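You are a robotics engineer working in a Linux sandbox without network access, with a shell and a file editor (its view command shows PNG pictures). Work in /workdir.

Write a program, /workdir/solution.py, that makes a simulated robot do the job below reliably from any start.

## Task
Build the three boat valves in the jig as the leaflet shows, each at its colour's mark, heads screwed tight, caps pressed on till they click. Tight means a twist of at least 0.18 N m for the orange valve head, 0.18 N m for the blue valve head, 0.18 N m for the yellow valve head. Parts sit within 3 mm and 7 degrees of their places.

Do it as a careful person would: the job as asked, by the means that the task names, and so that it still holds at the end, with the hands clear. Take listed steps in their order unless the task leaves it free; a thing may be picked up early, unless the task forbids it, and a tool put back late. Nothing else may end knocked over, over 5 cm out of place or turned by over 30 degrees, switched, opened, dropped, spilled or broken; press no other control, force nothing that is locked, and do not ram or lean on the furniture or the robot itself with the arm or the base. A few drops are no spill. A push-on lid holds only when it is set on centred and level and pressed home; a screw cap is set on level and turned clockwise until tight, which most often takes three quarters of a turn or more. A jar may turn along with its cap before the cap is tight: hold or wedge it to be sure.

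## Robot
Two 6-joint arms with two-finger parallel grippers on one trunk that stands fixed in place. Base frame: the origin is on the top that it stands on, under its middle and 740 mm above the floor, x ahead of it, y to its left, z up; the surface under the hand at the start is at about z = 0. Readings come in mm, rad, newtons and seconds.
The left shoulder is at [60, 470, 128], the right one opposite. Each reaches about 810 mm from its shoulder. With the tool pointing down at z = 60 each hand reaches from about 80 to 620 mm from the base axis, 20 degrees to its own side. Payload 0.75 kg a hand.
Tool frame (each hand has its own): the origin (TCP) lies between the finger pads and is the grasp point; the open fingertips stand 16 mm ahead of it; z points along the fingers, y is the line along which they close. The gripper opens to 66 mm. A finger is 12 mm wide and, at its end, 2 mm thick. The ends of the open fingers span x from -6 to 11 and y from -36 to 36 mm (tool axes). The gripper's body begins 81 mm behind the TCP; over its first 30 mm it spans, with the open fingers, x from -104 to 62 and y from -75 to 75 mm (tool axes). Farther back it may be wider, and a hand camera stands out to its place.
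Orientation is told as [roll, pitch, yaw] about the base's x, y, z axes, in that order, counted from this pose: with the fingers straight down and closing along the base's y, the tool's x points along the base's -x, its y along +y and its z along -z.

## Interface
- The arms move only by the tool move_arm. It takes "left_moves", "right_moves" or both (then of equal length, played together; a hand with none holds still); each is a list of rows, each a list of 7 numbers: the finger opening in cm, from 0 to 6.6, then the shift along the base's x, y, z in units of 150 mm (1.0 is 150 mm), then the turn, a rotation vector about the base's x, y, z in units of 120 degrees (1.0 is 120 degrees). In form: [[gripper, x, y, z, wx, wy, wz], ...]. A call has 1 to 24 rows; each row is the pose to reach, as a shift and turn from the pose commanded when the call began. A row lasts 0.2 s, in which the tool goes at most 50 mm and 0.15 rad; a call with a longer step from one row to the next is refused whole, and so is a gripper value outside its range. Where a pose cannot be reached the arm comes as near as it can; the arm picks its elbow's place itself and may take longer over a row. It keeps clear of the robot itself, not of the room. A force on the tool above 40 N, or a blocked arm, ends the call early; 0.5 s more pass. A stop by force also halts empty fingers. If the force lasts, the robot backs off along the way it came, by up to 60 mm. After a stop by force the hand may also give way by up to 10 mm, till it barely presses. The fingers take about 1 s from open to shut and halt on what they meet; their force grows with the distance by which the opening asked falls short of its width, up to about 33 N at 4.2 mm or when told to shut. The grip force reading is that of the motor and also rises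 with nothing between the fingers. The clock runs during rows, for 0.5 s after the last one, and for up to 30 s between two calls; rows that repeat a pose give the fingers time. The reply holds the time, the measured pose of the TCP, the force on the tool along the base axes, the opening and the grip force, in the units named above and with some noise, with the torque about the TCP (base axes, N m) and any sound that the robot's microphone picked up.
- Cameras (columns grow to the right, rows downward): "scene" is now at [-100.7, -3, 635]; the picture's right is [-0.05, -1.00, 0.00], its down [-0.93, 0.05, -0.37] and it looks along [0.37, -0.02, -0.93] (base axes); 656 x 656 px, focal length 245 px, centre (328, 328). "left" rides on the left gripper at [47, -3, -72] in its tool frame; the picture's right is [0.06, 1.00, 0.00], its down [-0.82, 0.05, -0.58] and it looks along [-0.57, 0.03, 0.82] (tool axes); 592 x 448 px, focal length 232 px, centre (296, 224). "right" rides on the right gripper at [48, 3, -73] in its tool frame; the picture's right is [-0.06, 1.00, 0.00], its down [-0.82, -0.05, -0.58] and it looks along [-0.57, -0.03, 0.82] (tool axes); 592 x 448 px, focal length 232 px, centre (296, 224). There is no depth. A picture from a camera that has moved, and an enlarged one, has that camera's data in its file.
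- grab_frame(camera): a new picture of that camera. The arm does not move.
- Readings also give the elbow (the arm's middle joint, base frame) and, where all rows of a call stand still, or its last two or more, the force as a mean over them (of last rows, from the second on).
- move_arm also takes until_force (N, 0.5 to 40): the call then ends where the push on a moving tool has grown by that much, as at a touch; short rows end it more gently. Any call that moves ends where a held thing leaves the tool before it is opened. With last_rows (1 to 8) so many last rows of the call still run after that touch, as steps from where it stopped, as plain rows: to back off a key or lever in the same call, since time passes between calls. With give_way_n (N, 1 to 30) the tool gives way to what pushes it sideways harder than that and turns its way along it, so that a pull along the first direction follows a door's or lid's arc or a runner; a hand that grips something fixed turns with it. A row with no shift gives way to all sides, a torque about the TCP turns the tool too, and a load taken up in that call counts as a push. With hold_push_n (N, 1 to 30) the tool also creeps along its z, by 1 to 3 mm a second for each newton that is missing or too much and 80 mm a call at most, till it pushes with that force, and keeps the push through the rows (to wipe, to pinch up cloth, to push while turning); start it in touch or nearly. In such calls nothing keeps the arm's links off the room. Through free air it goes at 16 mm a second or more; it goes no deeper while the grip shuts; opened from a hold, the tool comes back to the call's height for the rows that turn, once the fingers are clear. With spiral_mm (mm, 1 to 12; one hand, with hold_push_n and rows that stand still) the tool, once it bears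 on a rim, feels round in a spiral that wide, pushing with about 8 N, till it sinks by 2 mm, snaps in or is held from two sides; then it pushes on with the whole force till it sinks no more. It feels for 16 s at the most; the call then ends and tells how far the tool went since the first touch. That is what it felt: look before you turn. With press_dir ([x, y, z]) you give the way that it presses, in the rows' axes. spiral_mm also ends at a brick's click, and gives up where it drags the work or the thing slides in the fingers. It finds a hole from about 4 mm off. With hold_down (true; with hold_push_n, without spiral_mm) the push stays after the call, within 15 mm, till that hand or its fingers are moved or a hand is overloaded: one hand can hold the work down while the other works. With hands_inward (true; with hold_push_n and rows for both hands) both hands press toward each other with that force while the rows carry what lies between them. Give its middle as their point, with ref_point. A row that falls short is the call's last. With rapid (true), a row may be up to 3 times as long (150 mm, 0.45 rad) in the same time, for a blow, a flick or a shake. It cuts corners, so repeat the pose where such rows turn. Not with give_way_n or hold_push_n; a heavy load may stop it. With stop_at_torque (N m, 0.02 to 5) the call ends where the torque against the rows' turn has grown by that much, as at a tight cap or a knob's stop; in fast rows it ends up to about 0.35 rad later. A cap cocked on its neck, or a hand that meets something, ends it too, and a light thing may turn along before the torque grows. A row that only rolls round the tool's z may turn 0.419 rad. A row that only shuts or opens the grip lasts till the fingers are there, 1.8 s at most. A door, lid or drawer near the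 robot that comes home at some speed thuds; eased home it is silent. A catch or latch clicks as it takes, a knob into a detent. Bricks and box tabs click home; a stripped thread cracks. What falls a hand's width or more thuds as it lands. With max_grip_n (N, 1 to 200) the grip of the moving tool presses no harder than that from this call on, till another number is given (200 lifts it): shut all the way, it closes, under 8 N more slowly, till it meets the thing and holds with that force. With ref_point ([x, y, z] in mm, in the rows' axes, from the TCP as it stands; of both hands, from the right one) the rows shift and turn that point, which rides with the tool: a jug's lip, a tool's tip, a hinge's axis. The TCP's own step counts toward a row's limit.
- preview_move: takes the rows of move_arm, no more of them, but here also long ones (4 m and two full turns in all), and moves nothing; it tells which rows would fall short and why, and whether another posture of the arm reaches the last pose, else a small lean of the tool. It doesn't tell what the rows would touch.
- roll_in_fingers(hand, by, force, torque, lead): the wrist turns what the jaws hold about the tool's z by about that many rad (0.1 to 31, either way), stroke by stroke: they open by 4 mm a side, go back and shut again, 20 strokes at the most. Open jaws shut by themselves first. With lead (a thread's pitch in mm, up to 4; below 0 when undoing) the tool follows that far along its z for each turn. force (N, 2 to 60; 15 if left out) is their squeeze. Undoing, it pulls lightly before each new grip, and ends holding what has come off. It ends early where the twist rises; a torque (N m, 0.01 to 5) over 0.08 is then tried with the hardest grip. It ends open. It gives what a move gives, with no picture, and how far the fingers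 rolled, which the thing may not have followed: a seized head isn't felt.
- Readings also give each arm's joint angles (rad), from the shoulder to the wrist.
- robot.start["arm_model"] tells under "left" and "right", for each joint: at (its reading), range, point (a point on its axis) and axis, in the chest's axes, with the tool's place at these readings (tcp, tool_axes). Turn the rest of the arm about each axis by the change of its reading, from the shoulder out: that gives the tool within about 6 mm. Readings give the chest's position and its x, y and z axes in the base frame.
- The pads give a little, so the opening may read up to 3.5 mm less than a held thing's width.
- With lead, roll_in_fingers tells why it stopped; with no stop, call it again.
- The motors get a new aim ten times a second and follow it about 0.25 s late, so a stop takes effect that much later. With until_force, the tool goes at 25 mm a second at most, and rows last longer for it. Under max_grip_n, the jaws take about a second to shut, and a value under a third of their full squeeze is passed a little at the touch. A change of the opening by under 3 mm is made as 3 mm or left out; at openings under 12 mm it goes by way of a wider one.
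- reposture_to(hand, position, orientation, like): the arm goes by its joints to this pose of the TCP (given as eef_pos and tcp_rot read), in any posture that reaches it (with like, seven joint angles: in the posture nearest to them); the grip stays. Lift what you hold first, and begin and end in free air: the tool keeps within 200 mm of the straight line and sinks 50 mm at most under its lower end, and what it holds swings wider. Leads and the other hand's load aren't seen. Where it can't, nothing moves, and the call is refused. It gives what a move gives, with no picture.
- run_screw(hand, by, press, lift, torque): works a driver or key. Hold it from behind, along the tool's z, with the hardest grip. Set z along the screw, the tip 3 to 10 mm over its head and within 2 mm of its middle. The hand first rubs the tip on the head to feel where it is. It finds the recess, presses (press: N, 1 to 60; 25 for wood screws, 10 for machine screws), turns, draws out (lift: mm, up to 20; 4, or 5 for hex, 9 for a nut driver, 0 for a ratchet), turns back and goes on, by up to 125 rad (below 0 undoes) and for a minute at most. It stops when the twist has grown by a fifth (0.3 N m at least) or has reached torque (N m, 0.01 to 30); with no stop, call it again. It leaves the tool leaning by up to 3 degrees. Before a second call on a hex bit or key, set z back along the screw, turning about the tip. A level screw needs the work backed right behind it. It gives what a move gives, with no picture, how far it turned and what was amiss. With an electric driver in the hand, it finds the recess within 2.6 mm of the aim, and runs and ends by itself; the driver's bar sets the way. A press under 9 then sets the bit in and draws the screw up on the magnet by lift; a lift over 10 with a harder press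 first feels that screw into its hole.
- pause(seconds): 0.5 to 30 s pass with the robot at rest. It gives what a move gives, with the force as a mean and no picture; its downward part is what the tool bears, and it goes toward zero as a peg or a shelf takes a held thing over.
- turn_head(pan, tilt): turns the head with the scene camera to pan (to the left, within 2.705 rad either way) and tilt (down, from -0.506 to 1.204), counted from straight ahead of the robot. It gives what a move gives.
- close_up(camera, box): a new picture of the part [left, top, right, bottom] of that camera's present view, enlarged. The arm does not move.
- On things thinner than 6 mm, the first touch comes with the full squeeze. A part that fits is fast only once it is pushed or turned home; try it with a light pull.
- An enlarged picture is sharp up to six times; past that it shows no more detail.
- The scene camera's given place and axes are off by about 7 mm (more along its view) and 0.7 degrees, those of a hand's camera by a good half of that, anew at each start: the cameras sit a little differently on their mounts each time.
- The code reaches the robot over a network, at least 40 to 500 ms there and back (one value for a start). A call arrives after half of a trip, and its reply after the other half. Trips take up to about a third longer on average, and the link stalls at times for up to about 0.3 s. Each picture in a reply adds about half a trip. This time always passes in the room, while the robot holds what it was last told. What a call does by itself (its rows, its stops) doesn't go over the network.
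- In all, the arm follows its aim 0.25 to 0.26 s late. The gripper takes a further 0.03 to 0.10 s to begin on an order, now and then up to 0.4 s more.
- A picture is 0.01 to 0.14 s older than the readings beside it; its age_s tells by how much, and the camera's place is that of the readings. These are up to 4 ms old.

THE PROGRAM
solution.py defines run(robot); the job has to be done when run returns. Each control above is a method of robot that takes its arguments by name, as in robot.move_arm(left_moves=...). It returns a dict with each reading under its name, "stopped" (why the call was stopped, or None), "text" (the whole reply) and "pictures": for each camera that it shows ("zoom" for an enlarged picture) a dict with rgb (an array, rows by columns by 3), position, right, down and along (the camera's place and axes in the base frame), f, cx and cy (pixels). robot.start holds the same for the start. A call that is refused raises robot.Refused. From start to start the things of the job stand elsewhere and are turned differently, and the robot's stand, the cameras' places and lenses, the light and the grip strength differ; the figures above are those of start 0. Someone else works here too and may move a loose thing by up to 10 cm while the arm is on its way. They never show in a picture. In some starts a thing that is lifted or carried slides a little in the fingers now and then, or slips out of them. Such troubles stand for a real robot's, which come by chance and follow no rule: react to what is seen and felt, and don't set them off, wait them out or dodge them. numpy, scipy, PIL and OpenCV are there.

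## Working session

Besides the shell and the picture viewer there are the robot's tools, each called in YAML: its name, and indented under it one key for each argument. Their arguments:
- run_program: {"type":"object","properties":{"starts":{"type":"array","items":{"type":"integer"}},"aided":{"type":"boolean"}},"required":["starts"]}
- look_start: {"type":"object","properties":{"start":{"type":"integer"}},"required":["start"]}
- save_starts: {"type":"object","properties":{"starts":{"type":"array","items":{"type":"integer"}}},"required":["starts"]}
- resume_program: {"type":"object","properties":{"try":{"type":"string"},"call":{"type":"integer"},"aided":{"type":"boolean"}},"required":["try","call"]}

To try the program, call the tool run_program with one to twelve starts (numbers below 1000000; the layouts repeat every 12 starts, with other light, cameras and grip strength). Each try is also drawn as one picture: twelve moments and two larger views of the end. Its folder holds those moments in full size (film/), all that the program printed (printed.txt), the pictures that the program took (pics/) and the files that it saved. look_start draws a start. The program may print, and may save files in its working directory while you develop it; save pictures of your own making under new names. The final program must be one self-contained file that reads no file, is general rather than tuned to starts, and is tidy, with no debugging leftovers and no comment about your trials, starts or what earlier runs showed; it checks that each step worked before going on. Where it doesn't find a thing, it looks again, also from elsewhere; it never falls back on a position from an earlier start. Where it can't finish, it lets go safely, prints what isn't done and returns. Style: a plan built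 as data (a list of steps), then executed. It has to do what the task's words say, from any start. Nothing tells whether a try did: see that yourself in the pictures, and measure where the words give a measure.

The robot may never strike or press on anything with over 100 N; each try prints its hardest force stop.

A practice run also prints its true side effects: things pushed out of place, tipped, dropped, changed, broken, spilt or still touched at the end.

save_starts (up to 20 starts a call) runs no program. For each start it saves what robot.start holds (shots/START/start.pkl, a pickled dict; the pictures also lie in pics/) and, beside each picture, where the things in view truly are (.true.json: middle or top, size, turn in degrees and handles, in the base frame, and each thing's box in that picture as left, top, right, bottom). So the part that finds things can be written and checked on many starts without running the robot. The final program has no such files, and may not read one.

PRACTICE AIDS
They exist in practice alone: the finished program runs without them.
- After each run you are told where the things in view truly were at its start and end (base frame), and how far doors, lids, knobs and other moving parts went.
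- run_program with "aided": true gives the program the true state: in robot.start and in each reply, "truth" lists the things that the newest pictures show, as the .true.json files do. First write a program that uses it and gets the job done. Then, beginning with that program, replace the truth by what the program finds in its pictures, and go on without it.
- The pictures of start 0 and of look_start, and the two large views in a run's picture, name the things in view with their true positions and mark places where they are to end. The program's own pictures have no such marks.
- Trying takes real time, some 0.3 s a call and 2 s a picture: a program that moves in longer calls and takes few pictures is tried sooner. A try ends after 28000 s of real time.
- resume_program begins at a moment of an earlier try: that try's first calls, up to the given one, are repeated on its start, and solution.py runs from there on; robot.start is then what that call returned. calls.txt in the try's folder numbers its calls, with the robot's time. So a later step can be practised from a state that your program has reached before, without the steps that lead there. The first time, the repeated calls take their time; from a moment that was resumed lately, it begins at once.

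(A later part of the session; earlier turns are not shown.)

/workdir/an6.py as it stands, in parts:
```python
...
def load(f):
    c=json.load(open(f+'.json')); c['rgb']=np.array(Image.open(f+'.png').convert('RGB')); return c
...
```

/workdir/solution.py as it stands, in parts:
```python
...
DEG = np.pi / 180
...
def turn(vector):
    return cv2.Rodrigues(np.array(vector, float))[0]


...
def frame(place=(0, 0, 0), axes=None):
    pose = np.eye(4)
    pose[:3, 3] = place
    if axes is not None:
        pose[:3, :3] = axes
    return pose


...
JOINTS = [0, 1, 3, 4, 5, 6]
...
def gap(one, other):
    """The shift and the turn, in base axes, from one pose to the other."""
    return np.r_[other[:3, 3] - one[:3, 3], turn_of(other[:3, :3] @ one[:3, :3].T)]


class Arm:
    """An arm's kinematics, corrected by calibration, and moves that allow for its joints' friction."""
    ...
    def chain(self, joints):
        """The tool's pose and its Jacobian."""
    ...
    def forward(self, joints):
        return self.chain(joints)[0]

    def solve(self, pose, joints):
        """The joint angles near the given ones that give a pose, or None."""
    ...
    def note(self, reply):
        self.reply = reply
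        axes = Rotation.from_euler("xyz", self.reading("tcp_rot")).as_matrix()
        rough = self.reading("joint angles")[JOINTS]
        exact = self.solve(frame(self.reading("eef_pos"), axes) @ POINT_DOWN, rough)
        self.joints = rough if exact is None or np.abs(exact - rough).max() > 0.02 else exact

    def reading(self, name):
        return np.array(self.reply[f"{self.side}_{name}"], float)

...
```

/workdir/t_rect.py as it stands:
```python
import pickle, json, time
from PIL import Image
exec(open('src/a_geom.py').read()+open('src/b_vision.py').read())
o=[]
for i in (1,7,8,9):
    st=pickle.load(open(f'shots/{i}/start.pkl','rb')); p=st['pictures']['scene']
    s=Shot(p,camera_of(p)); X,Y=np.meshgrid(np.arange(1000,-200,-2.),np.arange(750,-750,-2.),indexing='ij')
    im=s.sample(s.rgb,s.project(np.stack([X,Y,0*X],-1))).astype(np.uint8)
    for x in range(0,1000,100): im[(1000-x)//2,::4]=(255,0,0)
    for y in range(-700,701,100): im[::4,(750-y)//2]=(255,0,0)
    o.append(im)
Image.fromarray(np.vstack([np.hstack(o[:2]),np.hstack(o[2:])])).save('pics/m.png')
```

```bash
cd /workdir && cat runs/007_start1/printed.txt | head -52
```

```text
left swing [ 2.9  -0.1   2.3  -0.57 -0.23  0.  ]
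down30 [-1.8  -0.3   0.1   0.11  0.11  0.  ] want [ -5.97  20.66  63.1    0.54 -94.51  -6.13] miss [ 3.46  0.04 -0.41  1.01  3.03  3.18]
down14 [ 0.9  -0.   -0.7   0.11  0.11 -0.11] want [  3.46  16.8   29.12   1.02 -43.27   3.14] miss [-2.24  3.67 -3.38  1.04  2.36 -4.59]
down 6 [-0.9  -0.3   0.9   0.11 -0.    0.  ] want [ -2.24  12.88  10.23   1.05 -20.46  -4.6 ] miss [ 2.46 -0.27 -2.77 -0.91  4.85  2.79]
down 0 [-0.9   0.2  -0.9   0.11  0.   -0.11] want [  2.46   6.99   6.94  -0.9  -12.12   2.77] miss [ 1.99  0.49  2.43 -0.91 -1.11  0.32]
creep [-0.7   0.5  -1.1   0.11  0.06 -0.11] [ 0.91  0.41  3.27  0.07 -1.45 -1.12]
fix0   [ 0.55  0.14 -0.82  0.   -0.28 -0.23] want [ 0.82 -0.42 -4.62 -0.98  4.62  1.19] miss [ 0.77  0.03  2.87 -4.87 -4.99 -1.47]
fix1   [-1.25 -0.56  0.18 -0.11  0.29  0.23] want [ 0.77  0.03  2.87 -4.87 -4.99 -1.47] miss [ 0.65 -0.07 -0.54  5.78  0.92  2.54]
fix2   [-0.15 -0.16 -0.12 -0.11  0.11  0.23] want [ 0.65 -0.07 -0.54  5.78  0.92  2.54] miss [-0.72 -0.19  0.73  2.86 -1.5   2.23]
fix0   [ 1.16  0.36 -0.1   0.11 -0.23 -0.4 ] want [-0.15  2.25 -5.81  2.86  2.59  2.81] miss [-0.69  0.71 -0.82 -4.8   0.27 -5.96]
fix1   [-0.74 -0.34  0.   -0.17  0.29  0.4 ] want [-0.69  0.71 -0.82 -4.8   0.27 -5.96] miss [-0.77 -0.39  0.61  6.22 -0.81  3.98]
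fix2   [-0.24 -0.14  1.5   0.11  0.11  0.11] want [-0.77 -0.39  0.61  6.22 -0.81  3.98] miss [ 0.18 -0.11 -5.21  1.04  7.97  1.8 ]
play [ 2.51 11.17  4.67  1.16  1.2   1.35]
left swing [-0.    0.3  -6.3   0.19  0.82  0.29]
down30 [ 0.8  -1.5   1.6   0.04 -0.36 -0.23] want [  -6.     60.73   79.24    6.26 -126.31   -3.05] miss [ 6.79 -0.73 -5.33 -4.79  1.3   4.93]
down14 [ 0.5   0.   -0.3  -0.12 -0.19  0.17] want [  6.79  28.7   28.85  -4.76 -62.31   4.87] miss [-1.05 -0.77  1.84 -0.28 -5.07  2.08]
down 6 [-0.1  -0.1   0.3  -0.14  0.09 -0.34] want [ -1.05  15.53  17.95  -0.26 -37.47   2.05] miss [-1.94 -0.85 -0.4   3.52  1.03 -9.79]
down 0 [-0.1  0.7 -0.2  0.   0.   0.4] want [ -1.94  12.09  11.24   3.53 -23.53  -9.82] miss [-2.14 -1.24  1.96  0.   -0.72  4.86]
creep [-0.4   0.5  -0.9   0.06  0.1   0.  ] [-0.8   1.25  2.41  0.14 -1.66 -0.87]
fix0   [ 0.71 -0.11 -0.11 -0.1   0.06 -0.  ] want [-14.3    4.01  -0.97  -0.13  -5.04  -7.23] miss [-3.06  2.32 -1.76  2.39 -0.66 -4.38]
fix1   [ 0.21  0.19 -0.01 -0.03  0.16  0.  ] want [-3.06  2.32 -1.76  2.39 -0.66 -4.38] miss [-2.95  1.48 -1.37  2.52  1.79 -4.34]
fix2   [-0.09 -0.11  0.39 -0.1   0.06  0.11] want [-2.95  1.48 -1.37  2.52  1.79 -4.34] miss [-1.09 -0.99 -0.64  2.4   1.52 -0.42]
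fix0   [-1.02  0.35 -2.72  0.58  0.37 -0.12] want [ 9.45 -5.63  3.42  2.4   2.11 10.13] miss [ 5.05 10.13  1.31 -5.23 -0.18  5.87]
fix1   [ 0.08 -0.35  1.28  0.09 -0.39 -0.17] want [ 5.05 10.13  1.31 -5.23 -0.18  5.87] miss [ 5.5  -5.12 -0.29 -6.33  0.69  6.01]
fix2   [ 0.58 -0.25  0.68 -0.32 -0.07  0.11] want [ 5.5  -5.12 -0.29 -6.33  0.69  6.01] miss [-3.76 -2.3  -0.55  4.48 -1.4  -4.24]
play [4.   7.93 5.43 2.81 1.58 2.37]
left swing [ 0.3   0.6   4.7   0.51 -1.1  -0.23]
down30 [-1.1  -0.3  -1.8  -0.06  0.3   0.11] want [  7.17  13.3   64.51 -20.44 -84.42   6.52] miss [ 0.21  1.69  3.42  4.72 -2.28  1.07]
down14 [ 0.1  -0.   -0.4  -0.06  0.1  -0.  ] want [  0.21  16.69  34.15   4.72 -48.01   1.07] miss [-0.99  0.85 -0.02  2.06 -0.5  -1.58]
down 6 [-0.4  -0.4   0.1  -0.13 -0.22 -0.23] want [ -0.99   9.2   14.1    2.06 -22.96  -1.57] miss [ 1.74 -2.86  4.4  -1.37 -5.82 -1.84]
down 0 [ 0.   -0.2   0.5   0.06 -0.1   0.  ] want [  1.74   3.76  14.45  -1.37 -22.49  -1.84] miss [ 1.12 -0.3  -1.25 -2.08  1.22  1.8 ]
creep [-0.4   0.6  -1.5   0.1   0.06 -0.11] [-0.09  0.67  4.18 -0.37 -2.87 -1.97]
fix0   [ 0.15  0.66  3.41 -0.43 -0.07  0.  ] want [ 9.11 -7.26 13.87 -1.71 -8.92 11.67] miss [-2.9  -9.45  3.71  4.32 -0.7  -4.36]
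fix1   [-0.55 -1.04  1.61 -0.   -0.21  0.11] want [-2.9  -9.45  3.71  4.32 -0.7  -4.36] miss [ 3.45 -2.18 -2.06 -2.78  1.77  6.4 ]
fix2   [ 0.05  0.06 -1.59  0.19  0.12  0.  ] want [ 3.45 -2.18 -2.06 -2.78  1.77  6.4 ] miss [ 0.11  4.36 -1.64 -0.69  1.23  0.34]
fix0   [-1.11  0.57 -2.12  0.32  0.34 -0.06] want [ 3.96  4.55  0.28 -0.68 -0.88  4.19] miss [ 0.65  3.99  0.85  0.76  3.38 -0.62]
fix1   [ 1.79  0.07  0.68 -0.24  0.05  0.11] want [ 0.65  3.99  0.85  0.76  3.38 -0.62] miss [-4.39  1.26 -4.5   3.64  0.74 -3.63]
fix2   [ 0.39 -1.13  1.08 -0.02 -0.49 -0.29] want [-4.39  1.26 -4.5   3.64  0.74 -3.63] miss [ 3.59 -1.62 -1.13 -6.51 -3.29  0.78]
play [ 2.11 11.29  5.    1.69  1.39  0.9 ]
right swing [ 1.2  -0.5   2.4   0.4  -0.17 -0.17]
down30 [-1.3   1.8  -2.4  -0.23  0.11  0.17] want [ -2.97  18.42  66.21   0.24 -92.25  -0.08] miss [ 4.24  8.76 -5.4   0.13  1.11  1.2 ]
down14 [ 0.9  -0.3   0.8  -0.11  0.11  0.28] want [  4.24  25.49  24.15   0.14 -45.18   1.17] miss [-2.52  1.12 -4.62  1.05  6.15 -7.87]
down 6 [ 0.5  -0.3  -0.7  -0.11  0.11 -0.4 ] want [ -2.52  10.32   9.     1.06 -16.67  -7.89] miss [-1.71  2.3  -1.22  1.03  1.57  4.93]
down 0 [-0.3   0.6  -0.1  -0.11 -0.   -0.23] want [ -1.71   9.56   8.5    1.03 -15.4    4.92] miss [ 1.54  2.55 -3.78 -0.92  3.03  5.88]
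creep [-0.1  -0.5  -0.9  -0.11  0.11  0.  ] [-0.69  1.23  1.24  1.03  0.2  -1.07]
fix0   [ 0.22 -0.61 -0.06  0.4  -0.17 -0.11] want [  2.51   8.63 -15.97  -1.95   6.48   7.24] miss [ -1.11  -6.16  10.22   0.25 -11.67   0.8 ]
fix1   [-0.78 -0.01  0.34  0.    0.11  0.28] want [ -1.11  -6.16  10.22   0.25 -11.67   0.8 ] miss [ 0.74 -0.97  0.34  1.95  1.46 -4.98]
fix2   [ 0.22 -0.11 -0.66 -0.17 -0.23  0.  ] want [ 0.74 -0.97  0.34  1.95  1.46 -4.98] miss [ 1.6   1.42  0.04 -5.25 -0.43  3.5 ]
fix0   [-0.44  0.45  0.15  0.23  0.4  -0.4 ] want [-5.09  0.41 -0.83 -5.26  1.46 -3.18] miss [-2.23  0.14 -0.78  8.63  0.02  1.62]
fix1   [-0.04 -0.05 -0.05 -0.17 -0.17  0.11] want [-2.23  0.14 -0.78  8.63  0.02  1.62] miss [ 1.8   0.78 -1.08 -4.29  1.73  1.36]
fix2   [ 0.26 -0.45 -0.15 -0.17 -0.17  0.  ] want [ 1.8   0.78 -1.08 -4.29  1.73  1.36] miss [ 0.83  0.16  0.28 -4.29  0.98  2.38]
play [ 3.5  11.28  4.72  1.97  1.2   2.36]
```

```bash
cd /workdir && cat > an9.py <<'E'
import pickle,sys
exec(open('solution.py').read())
class R: start=pickle.load(open('shots/1/start.pkl','rb'))
L=pickle.load(open('runs/007_start1/log.pkl','rb'))
A=Arm(R,'right')
np.set_printoptions(precision=3)
for d in L[:16]:
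    r=d['reply']; A.note(r); print(r['time'],r['right_eef_pos'],r['right_tcp_rot'],r['right_joint angles'],r['right_contact_force'],A.forward(A.reading('joint angles')[JOINTS])[:3,3])
for side in('left','right'):
    A=Arm(R,side);E=[]
    for d in L:
        A.note(d['reply']); q=A.reading('joint angles')[JOINTS]
        E.append(np.r_[gap(A.forward(q),A.forward(A.joints))*[1,1,1,1e3,1e3,1e3],(A.joints-q)*1e3])
    E=np.array(E); print(side,E.mean(0),E.std(0))
E
python3 an9.py
```

```text
2.6 [345.6, -68.0, 212.5] [-0.016, 0.012, 0.002] [0.953, 0.527, 0.0, 0.86, 0.002, 1.775, 0.949] [-1.7, -4.5, -2.7] [345.383 -67.943 212.65 ]
4.0 [345.6, -68.0, 212.6] [-0.016, 0.012, 0.002] [0.953, 0.527, 0.0, 0.86, 0.002, 1.775, 0.949] [-1.2, -3.5, -1.4] [345.383 -67.943 212.65 ]
5.0 [345.6, -67.9, 212.7] [-0.016, 0.012, 0.002] [0.953, 0.527, 0.0, 0.86, 0.002, 1.775, 0.949] [-2.6, -3.2, -1.5] [345.383 -67.943 212.65 ]
6.1 [345.7, -67.8, 213.0] [-0.014, 0.012, 0.002] [0.953, 0.527, 0.0, 0.859, 0.002, 1.775, 0.949] [-1.0, -2.7, -2.0] [345.467 -67.825 212.941]
7.2 [345.7, -67.8, 213.0] [-0.014, 0.012, 0.002] [0.953, 0.527, 0.0, 0.859, 0.002, 1.775, 0.949] [-2.5, -2.5, -2.5] [345.467 -67.825 212.941]
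10.9 [345.7, -67.7, 213.2] [-0.014, 0.012, 0.002] [0.953, 0.527, 0.0, 0.859, 0.002, 1.775, 0.949] [-1.5, -1.5, 0.1] [345.467 -67.825 212.941]
12.0 [345.8, -67.7, 213.3] [-0.014, 0.012, 0.002] [0.951, 0.527, 0.0, 0.857, 0.002, 1.775, 0.949] [-0.9, -0.7, -1.3] [346.439 -68.162 213.523]
13.2 [345.8, -67.7, 213.3] [-0.014, 0.012, 0.002] [0.951, 0.527, 0.0, 0.857, 0.002, 1.777, 0.949] [-1.2, -1.4, -0.6] [346.207 -68.488 213.531]
14.2 [345.8, -67.7, 213.3] [-0.014, 0.012, 0.002] [0.951, 0.527, 0.0, 0.857, 0.002, 1.777, 0.949] [-1.3, -1.9, -0.2] [346.207 -68.488 213.531]
15.3 [345.8, -67.7, 213.3] [-0.014, 0.012, 0.002] [0.951, 0.527, 0.0, 0.857, 0.002, 1.777, 0.949] [-0.6, -0.8, -1.2] [346.207 -68.488 213.531]
16.4 [345.8, -67.7, 213.3] [-0.014, 0.012, 0.002] [0.951, 0.527, 0.0, 0.857, 0.003, 1.777, 0.949] [-1.5, -1.5, -1.5] [346.048 -68.374 213.531]
17.5 [345.8, -67.6, 213.4] [-0.014, 0.012, 0.002] [0.951, 0.527, 0.0, 0.857, 0.003, 1.777, 0.949] [-1.7, -1.2, -1.2] [346.048 -68.374 213.531]
19.2 [345.8, -67.6, 213.4] [-0.014, 0.012, 0.002] [0.951, 0.527, 0.0, 0.857, 0.003, 1.777, 0.949] [-0.9, -0.5, -0.1] [346.048 -68.374 213.531]
22.4 [345.9, -67.6, 213.4] [-0.014, 0.012, 0.002] [0.951, 0.527, 0.0, 0.857, 0.003, 1.777, 0.949] [1.4, 1.3, 0.5] [346.048 -68.374 213.531]
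23.7 [346.4, -67.6, 213.1] [-0.012, 0.011, 0.002] [0.951, 0.527, 0.0, 0.857, 0.002, 1.773, 0.949] [3.0, 3.2, 2.3] [346.671 -67.837 213.517]
24.8 [346.4, -67.6, 213.0] [-0.014, 0.011, 0.002] [0.951, 0.527, 0.0, 0.857, 0.002, 1.773, 0.949] [1.8, 2.8, 1.5] [346.671 -67.837 213.517]
left [ 0.098  0.188 -0.071 -0.182 -0.193  0.114 -0.75   0.096  0.246  0.192 -0.558 -0.614] [0.214 0.263 0.352 1.032 1.232 0.933 0.806 0.895 1.095 0.867 0.923 0.964]
right [ 0.107  0.244 -0.184  0.122  0.083 -0.368  0.076  0.99  -0.881  0.112 -0.189  0.519] [0.255 0.285 0.36  0.918 0.931 1.061 0.718 0.758 1.173 0.926 1.099 0.881]
```

```bash
cd /workdir && cat > an9.py <<'E'
import pickle,sys
exec(open('solution.py').read())
import matplotlib; matplotlib.use('Agg'); import matplotlib.pyplot as plt
class R: start=pickle.load(open('shots/1/start.pkl','rb'))
L=pickle.load(open('runs/007_start1/log.pkl','rb'))
fig,ax=plt.subplots(6,2,figsize=(18,14))
for c,side in enumerate(('left','right')):
    A=Arm(R,side); cmd=A.forward(A.aim); X=[];Q=[];T=[]
    for d in L:
        r=d['reply']; rows=d['args'].get(side+'_moves')
        if rows is not None:
            w=np.array(rows[-1]); cmd=frame(cmd[:3,3]+w[1:4]*150,turn(w[4:]*120*DEG)@cmd[:3,:3])
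        A.reply=r; q=A.reading('joint angles')[JOINTS]; P,Jc=A.chain(q); q=q+np.linalg.pinv(Jc[:3])@(A.reading('eef_pos')-P[:3,3])
        X.append(A.solve(cmd,q)); Q.append(q); T.append(rows is not None)
    X=np.array(X);Q=np.array(Q);T=np.array(T); dq=np.r_[np.zeros((1,6)),np.diff(Q,axis=0)]
    for j in range(6):
        i=np.arange(len(Q)); l=(X-Q)[:,j]*1000; m=slice(0,41) if c==0 else slice(41,82)
        ax[j,c].plot(i[m],l[m],'k-',lw=.5); ax[j,c].scatter(i[m],l[m],c=np.clip(dq[m,j]*1000,-5,5),cmap='coolwarm',vmin=-5,vmax=5,s=np.where(T[m],70,20),edgecolors='k'); ax[j,c].grid()
plt.tight_layout(); plt.savefig('pics/m.png',dpi=75)
E
python3 an9.py
```

```text
Traceback (most recent call last):
  File "/workdir/an9.py", line 3, in <module>
    import matplotlib; matplotlib.use('Agg'); import matplotlib.pyplot as plt
    ^^^^^^^^^^^^^^^^^
ModuleNotFoundError: No module named 'matplotlib'
```

```bash
cd /workdir && cat > an9.py <<'E'
import pickle,sys
exec(open('solution.py').read())
class R: start=pickle.load(open('shots/1/start.pkl','rb'))
L=pickle.load(open('runs/007_start1/log.pkl','rb'))
np.set_printoptions(precision=1,formatter={'float':lambda v:'%6.1f'%v})
for c,side in enumerate(('left','right')):
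    A=Arm(R,side); cmd=A.forward(A.aim); X=[];Q=[];T=[]
    for d in L:
        r=d['reply']; rows=d['args'].get(side+'_moves')
        if rows is not None:
            w=np.array(rows[-1]); cmd=frame(cmd[:3,3]+w[1:4]*150,turn(w[4:]*120*DEG)@cmd[:3,:3])
        A.reply=r; q=A.reading('joint angles')[JOINTS]; P,Jc=A.chain(q); q=q+np.linalg.pinv(Jc[:3])@(A.reading('eef_pos')-P[:3,3])
        X.append(A.solve(cmd,q)); Q.append(q); T.append(rows is not None)
    X=np.array(X);Q=np.array(Q);T=np.array(T); dq=np.r_[np.zeros((1,6)),np.diff(Q,axis=0)]; dx=np.r_[np.zeros((1,6)),np.diff(X,axis=0)]
    if c==0:
      for i in range(0,40): print(i,int(T[i]),'daim',dx[i]*1000,'dq',dq[i]*1000,'lag',(X-Q)[i]*1000)
E
python3 an9.py
```

```text
0 1 daim [   0.0    0.0    0.0    0.0    0.0    0.0] dq [   0.0    0.0    0.0    0.0    0.0    0.0] lag [  -3.2   -0.4  -11.1    1.6  -10.1   -4.7]
1 1 daim [ -12.0   20.7   77.1    0.0  -94.5  -12.1] dq [  -9.7   21.2   62.6    0.1  -96.4  -12.0] lag [  -5.5   -0.9    3.4    1.5   -8.2   -4.8]
2 1 daim [   9.5   16.8   29.1    4.0  -43.3    9.1] dq [   5.9   13.8   31.4   -0.5  -44.1    9.0] lag [  -1.9    2.1    1.1    6.0   -7.4   -4.6]
3 1 daim [  -7.1   12.9   10.2    1.0  -20.5   -8.3] dq [  -4.9   12.3   14.4    2.5  -27.3   -7.0] lag [  -4.1    2.7   -3.1    4.5   -0.6   -6.0]
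4 1 daim [   6.1    7.0    6.9    0.0  -12.1    5.1] dq [   0.4    6.7    4.1    0.2  -10.5    1.0] lag [   1.6    3.0   -0.3    4.4   -2.2   -1.9]
5 0 daim [   0.0    0.0   -0.0   -0.0    0.0    0.0] dq [   0.8    0.5    3.2    0.3   -1.3    0.0] lag [   0.8    2.5   -3.5    4.1   -0.9   -1.9]
6 1 daim [   0.8  -22.4  -18.6   -0.0   12.6    0.0] dq [   0.4   -0.7   -7.2    3.1    9.2    0.0] lag [   1.3  -19.3  -15.0    0.9    2.6   -1.9]
7 1 daim [   0.8    0.0   15.4  -10.9  -10.5   -0.0] dq [   0.2    0.1    3.3  -10.8   -5.8   -1.0] lag [   1.9  -19.4   -2.9    0.8   -2.1   -0.9]
8 1 daim [   0.7   -0.0  -12.8    8.9    6.0    2.5] dq [   1.2   -0.3   -0.7    3.5    1.6   -0.0] lag [   1.4  -19.2  -15.0    6.2    2.3    1.7]
9 1 daim [  -0.0   24.2   -5.8    2.9    2.6    2.8] dq [   1.7    2.4   -6.4    4.9    4.3   10.0] lag [  -0.3    2.7  -14.4    4.2    0.6   -5.5]
10 1 daim [  -5.3    0.7   -0.8   -9.3    0.0   -8.4] dq [  -0.3    0.4   -0.3  -10.1   -0.4  -10.0] lag [  -5.3    2.9  -14.9    5.0    1.0   -4.0]
11 1 daim [  -0.8   -0.0   12.5    8.0   -5.1    5.8] dq [  -0.7    0.7    4.3    4.7   -6.7    1.0] lag [  -5.4    2.3   -6.7    8.3    2.6    0.8]
12 1 daim [  -0.0  -90.8 -183.3    1.0  247.4   -0.0] dq [  -1.4  -61.4 -180.1    5.2  249.1    6.0] lag [  -4.0  -27.1   -9.8    4.1    0.9   -5.2]
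13 1 daim [-502.2 -695.8  914.9   -4.7 -219.2  492.9] dq [-496.0 -711.6  896.5   -8.8 -204.7  495.0] lag [ -10.2  -11.2    8.5    8.2  -13.6   -7.3]
14 1 daim [  -6.0   83.1   79.2    8.6 -126.3   -5.8] dq [ -11.4   61.7   84.3    9.2 -127.3   -7.0] lag [  -4.8   10.1    3.4    7.5  -12.6   -6.0]
15 1 daim [  11.8   28.7   28.8   -7.1  -62.3    7.6] dq [   7.5   28.5   27.8   -4.1  -58.5    4.0] lag [  -0.5   10.3    4.4    4.6  -16.5   -2.4]
16 1 daim [  -5.6   15.5   18.0    0.0  -37.5    2.0] dq [   0.2   17.3   17.5   -2.8  -37.2   10.0] lag [  -6.2    8.5    4.9    7.4  -16.8  -10.4]
17 1 daim [  -1.9   12.1   11.2    6.0  -23.5  -13.6] dq [  -0.6   11.8   10.7    4.6  -25.0  -14.0] lag [  -7.6    8.8    5.4    8.8  -15.3  -10.0]
18 0 daim [   0.0   -0.0    0.0    0.0    0.0    0.0] dq [  -1.1    2.1    1.6    0.6   -0.4   -1.0] lag [  -6.5    6.7    3.9    8.2  -14.9   -9.0]
19 1 daim [ -14.3    4.0  -10.3    0.0   -5.0   -7.2] dq [ -11.1    2.0    0.5   -2.8   -3.9   -2.0] lag [  -9.7    8.7   -6.9   10.9  -16.0  -14.2]
20 1 daim [  -3.1    2.3   -1.8    2.4    0.0   -4.4] dq [  -0.1    0.7   -0.3   -0.1   -2.7   -0.0] lag [ -12.6   10.3   -8.5   13.4  -13.3  -18.6]
21 1 daim [  -2.9    1.5   -1.4    2.5    4.2   -4.3] dq [  -2.5    2.1   -0.4    1.1   -0.3   -5.0] lag [ -13.1    9.8   -9.5   14.9   -8.8  -17.9]
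22 1 daim [  14.9  -28.0   13.6    2.4    2.1   11.9] dq [   5.2  -15.1    1.5    6.5    3.2    3.0] lag [  -3.4   -3.1    2.6   10.8   -9.9   -9.0]
23 1 daim [   5.0   27.4    1.3   -7.7   -0.0    5.9] dq [   0.2   15.2    1.7    0.2   -1.0    2.0] lag [   1.5    9.2    2.3    3.0   -8.9   -5.1]
24 1 daim [   5.5  -19.8    0.0   -6.3    0.0    6.0] dq [   8.5   -3.8    1.2   -9.7    0.7    9.0] lag [  -1.5   -6.8    1.1    6.3   -9.6   -8.1]
25 1 daim [ -11.8 -128.9 -194.9    9.0  308.7   -7.1] dq [  -4.4 -126.0 -184.4    3.8  304.8   -6.0] lag [  -8.8   -9.7   -9.4   11.6   -5.7   -9.2]
26 1 daim [ 207.7  810.6 -912.2    0.0  122.2 -1798.1] dq [ 192.0  802.5 -908.6   20.5  117.4 -1806.0] lag [   6.8   -1.6  -12.9   -9.0   -0.9   -1.3]
27 1 daim [  -0.0    0.0   -0.0   -0.0    0.0   -0.0] dq [   0.1    0.7   -2.1    0.0    1.6   -0.0] lag [   6.7   -2.3  -10.8   -9.0   -2.5   -1.3]
28 1 daim [   7.2   13.3   75.4  -26.1  -87.6   11.3] dq [   7.3   10.5   62.9  -25.9  -84.3    7.0] lag [   6.6    0.5    1.7   -9.2   -5.7    2.9]
29 1 daim [  -0.0   16.7   34.2   10.3  -48.0   -0.0] dq [   1.2   17.0   32.3    2.7  -45.1    2.0] lag [   5.4    0.2    3.5   -1.5   -8.7    0.9]
30 1 daim [  -9.0    9.2   14.1    2.1  -23.0   -0.0] dq [  -2.8   10.8   11.8    3.7  -19.9   -2.0] lag [  -0.7   -1.3    5.8   -3.1  -11.7    2.9]
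31 1 daim [   8.9    3.8   14.5   -8.0  -22.5    0.0] dq [   0.8    4.1   15.7    0.3  -23.7   -2.0] lag [   7.4   -1.6    4.5  -11.5  -10.5    4.9]
32 0 daim [  -0.0   -0.0   -0.0    0.0    0.0   -0.0] dq [  -0.2    1.5    2.8   -0.1   -1.1    0.0] lag [   7.6   -3.1    1.7  -11.4   -9.4    4.9]
33 1 daim [   9.1  -23.1   13.9   -1.7   -8.9   11.7] dq [  12.3    0.7   12.6   -6.9  -11.4   14.0] lag [   4.3  -26.9    3.0   -6.2   -6.9    2.6]
34 1 daim [ -10.6   -9.4    3.7   12.0   -0.0   -9.1] dq [  -6.4   -6.2    4.0    7.2   -0.2  -10.0] lag [   0.2  -30.2    2.6   -1.5   -6.7    3.5]
35 1 daim [   9.4   -2.2  -12.9   -9.1    4.9    8.2] dq [   3.4   -6.8    0.0   -2.2   -0.1    5.0] lag [   6.2  -25.5  -10.3   -8.3   -1.7    6.7]
36 1 daim [   4.0   25.1   -0.0   -0.0   -4.7    4.2] dq [   2.8    0.1    0.2   -0.1   -5.3    5.0] lag [   7.3   -0.5  -10.6   -8.2   -1.0    5.9]
37 1 daim [   0.6    4.0   12.5    0.0    5.8   -0.0] dq [   5.1    3.4    4.2   -3.0    4.2    4.0] lag [   2.9    0.1   -2.2   -5.2    0.6    1.9]
38 1 daim [ -10.4    1.3  -13.9   10.3   -0.0   -5.6] dq [  -7.0    2.9   -3.5    7.6    4.1   -4.0] lag [  -0.5   -1.6  -12.7   -2.6   -3.6    0.3]
39 1 daim [   7.8  -88.9 -170.6   -9.9  230.9   -0.0] dq [  -0.7  -59.8 -176.6   -1.5  232.0   -5.0] lag [   7.9  -30.7   -6.7  -11.0   -4.6    5.3]
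```

```bash
cd /workdir && cat runs/004_start1/calls.txt | head -20; ls runs/004_start1/pics | head -30; python3 - <<'E'
import json,glob
from PIL import Image
for f in sorted(glob.glob('/workdir/runs/00[34]_start1/pics/*zoom.json'))[:6]:
    print(f,json.load(open(f)),Image.open(f[:-4]+'png').size)
for i in range(12):
    for t in json.load(open(f'/workdir/shots/{i}/pics/000_scene.true.json'))['things']:
        if t['name']=='leaflet': print(i,t)
E
python3 t_rect.py
```

```text
1 0.1 s preview_move
2 2.8 s move_arm
3 4.3 s move_arm
4 4.5 s grab_frame
5 6.4 s move_arm
6 6.6 s grab_frame
7 6.8 s close_up
8 7.1 s close_up
9 7.4 s close_up
10 7.8 s close_up
11 8.0 s close_up
12 8.2 s close_up
13 10.9 s move_arm
14 11.0 s grab_frame
15 11.3 s close_up
16 13.4 s move_arm
17 13.6 s grab_frame
18 13.8 s close_up
19 15.5 s move_arm
20 15.7 s grab_frame
000_left.json
000_left.png
000_right.json
000_right.png
000_scene.json
000_scene.png
004_left.json
004_left.png
007_left.json
007_left.png
008_zoom.json
008_zoom.png
009_zoom.json
009_zoom.png
010_zoom.json
010_zoom.png
011_zoom.json
011_zoom.png
012_zoom.json
012_zoom.png
013_zoom.json
013_zoom.png
015_left.json
015_left.png
016_zoom.json
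016_zoom.png
019_left.json
019_left.png
020_zoom.json
020_zoom.png
/workdir/runs/003_start1/pics/003_zoom.json {'position': [-92.7, 0.7, 641.3], 'right': [0.01, -0.9999, 0.0], 'down': [-0.8882, -0.0089, -0.4594], 'along': [0.4594, 0.0046, -0.8882], 'f': 1017.1, 'cx': 329.8, 'cy': 870.5, 'age_s': 0.023} (656, 656)
/workdir/runs/003_start1/pics/004_zoom.json {'position': [-92.7, 0.7, 641.3], 'right': [0.0101, -0.9999, 0.0], 'down': [-0.8882, -0.0089, -0.4594], 'along': [0.4594, 0.0046, -0.8882], 'f': 1980.6, 'cx': 642.2, 'cy': 1557.1, 'age_s': 0.03} (656, 656)
/workdir/runs/004_start1/pics/008_zoom.json {'position': [311.6, -1.3, 218.4], 'right': [-0.0279, 0.9986, -0.0456], 'down': [-0.0458, 0.0443, 0.998], 'along': [0.9986, 0.0299, 0.0445], 'f': 1493.3, 'cx': -128.7, 'cy': 491.0, 'age_s': 0.041} (592, 448)
/workdir/runs/004_start1/pics/009_zoom.json {'position': [311.6, -1.3, 218.3], 'right': [-0.0278, 0.9986, -0.0456], 'down': [-0.0458, 0.0443, 0.998], 'along': [0.9986, 0.0298, 0.0445], 'f': 1205.1, 'cx': -161.0, 'cy': 935.4, 'age_s': 0.038} (592, 448)
/workdir/runs/004_start1/pics/010_zoom.json {'position': [311.6, -1.3, 218.3], 'right': [-0.0277, 0.9986, -0.0455], 'down': [-0.0458, 0.0442, 0.998], 'along': [0.9986, 0.0297, 0.0445], 'f': 1477.3, 'cx': 324.6, 'cy': 513.6, 'age_s': 0.037} (592, 448)
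/workdir/runs/004_start1/pics/011_zoom.json {'position': [311.6, -1.4, 218.2], 'right': [-0.0277, 0.9986, -0.0455], 'down': [-0.0458, 0.0442, 0.998], 'along': [0.9986, 0.0297, 0.0445], 'f': 1184.4, 'cx': 296.0, 'cy': 951.2, 'age_s': 0.047} (592, 448)
0 {'name': 'leaflet', 'centre': [626.0, -37.0, 133.0], 'size': [420.0, 193.0, 265.0], 'yaw': -87.0, 'tilt': 0, 'foot_top_z': [0.0, 265.0], 'box': [241, 95, 394, 225]}
1 {'name': 'leaflet', 'centre': [630.0, -6.0, 133.0], 'size': [420.0, 193.0, 265.0], 'yaw': -91.0, 'tilt': 0, 'foot_top_z': [0.0, 265.0], 'box': [239, 112, 414, 239]}
2 {'name': 'leaflet', 'centre': [602.0, -10.0, 133.0], 'size': [420.0, 193.0, 265.0], 'yaw': -84.0, 'tilt': 0, 'foot_top_z': [0.0, 265.0], 'box': [291, 135, 443, 253]}
3 {'name': 'leaflet', 'centre': [619.0, -101.0, 133.0], 'size': [420.0, 193.0, 265.0], 'yaw': -89.0, 'tilt': 0, 'foot_top_z': [0.0, 265.0], 'box': [279, 79, 455, 223]}
4 {'name': 'leaflet', 'centre': [605.0, 52.0, 133.0], 'size': [420.0, 193.0, 265.0], 'yaw': -88.0, 'tilt': 0, 'foot_top_z': [0.0, 265.0], 'box': [307, 135, 491, 279]}
5 {'name': 'leaflet', 'centre': [602.0, 1.0, 133.0], 'size': [420.0, 193.0, 265.0], 'yaw': -91.0, 'tilt': 0, 'foot_top_z': [0.0, 265.0], 'box': [263, 135, 422, 257]}
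6 {'name': 'leaflet', 'centre': [621.0, 26.0, 133.0], 'size': [420.0, 193.0, 265.0], 'yaw': -93.0, 'tilt': 0, 'foot_top_z': [0.0, 265.0], 'box': [290, 172, 440, 291]}
7 {'name': 'leaflet', 'centre': [609.0, -76.0, 133.0], 'size': [420.0, 193.0, 265.0], 'yaw': -90.0, 'tilt': 0, 'foot_top_z': [0.0, 265.0], 'box': [242, 216, 379, 323]}
8 {'name': 'leaflet', 'centre': [508.0, -144.0, 133.0], 'size': [420.0, 193.0, 265.0], 'yaw': -82.0, 'tilt': 0, 'foot_top_z': [0.0, 265.0], 'box': [270, 93, 449, 249]}
9 {'name': 'leaflet', 'centre': [586.0, -137.0, 133.0], 'size': [420.0, 193.0, 265.0], 'yaw': -98.0, 'tilt': 0, 'foot_top_z': [0.0, 265.0], 'box': [296, 121, 476, 260]}
10 {'name': 'leaflet', 'centre': [602.0, -31.0, 133.0], 'size': [420.0, 193.0, 265.0], 'yaw': -81.0, 'tilt': 0, 'foot_top_z': [0.0, 265.0], 'box': [257, 89, 417, 240]}
11 {'name': 'leaflet', 'centre': [629.0, 53.0, 133.0], 'size': [420.0, 193.0, 265.0], 'yaw': -91.0, 'tilt': 0, 'foot_top_z': [0.0, 265.0], 'box': [280, 212, 415, 314]}
```

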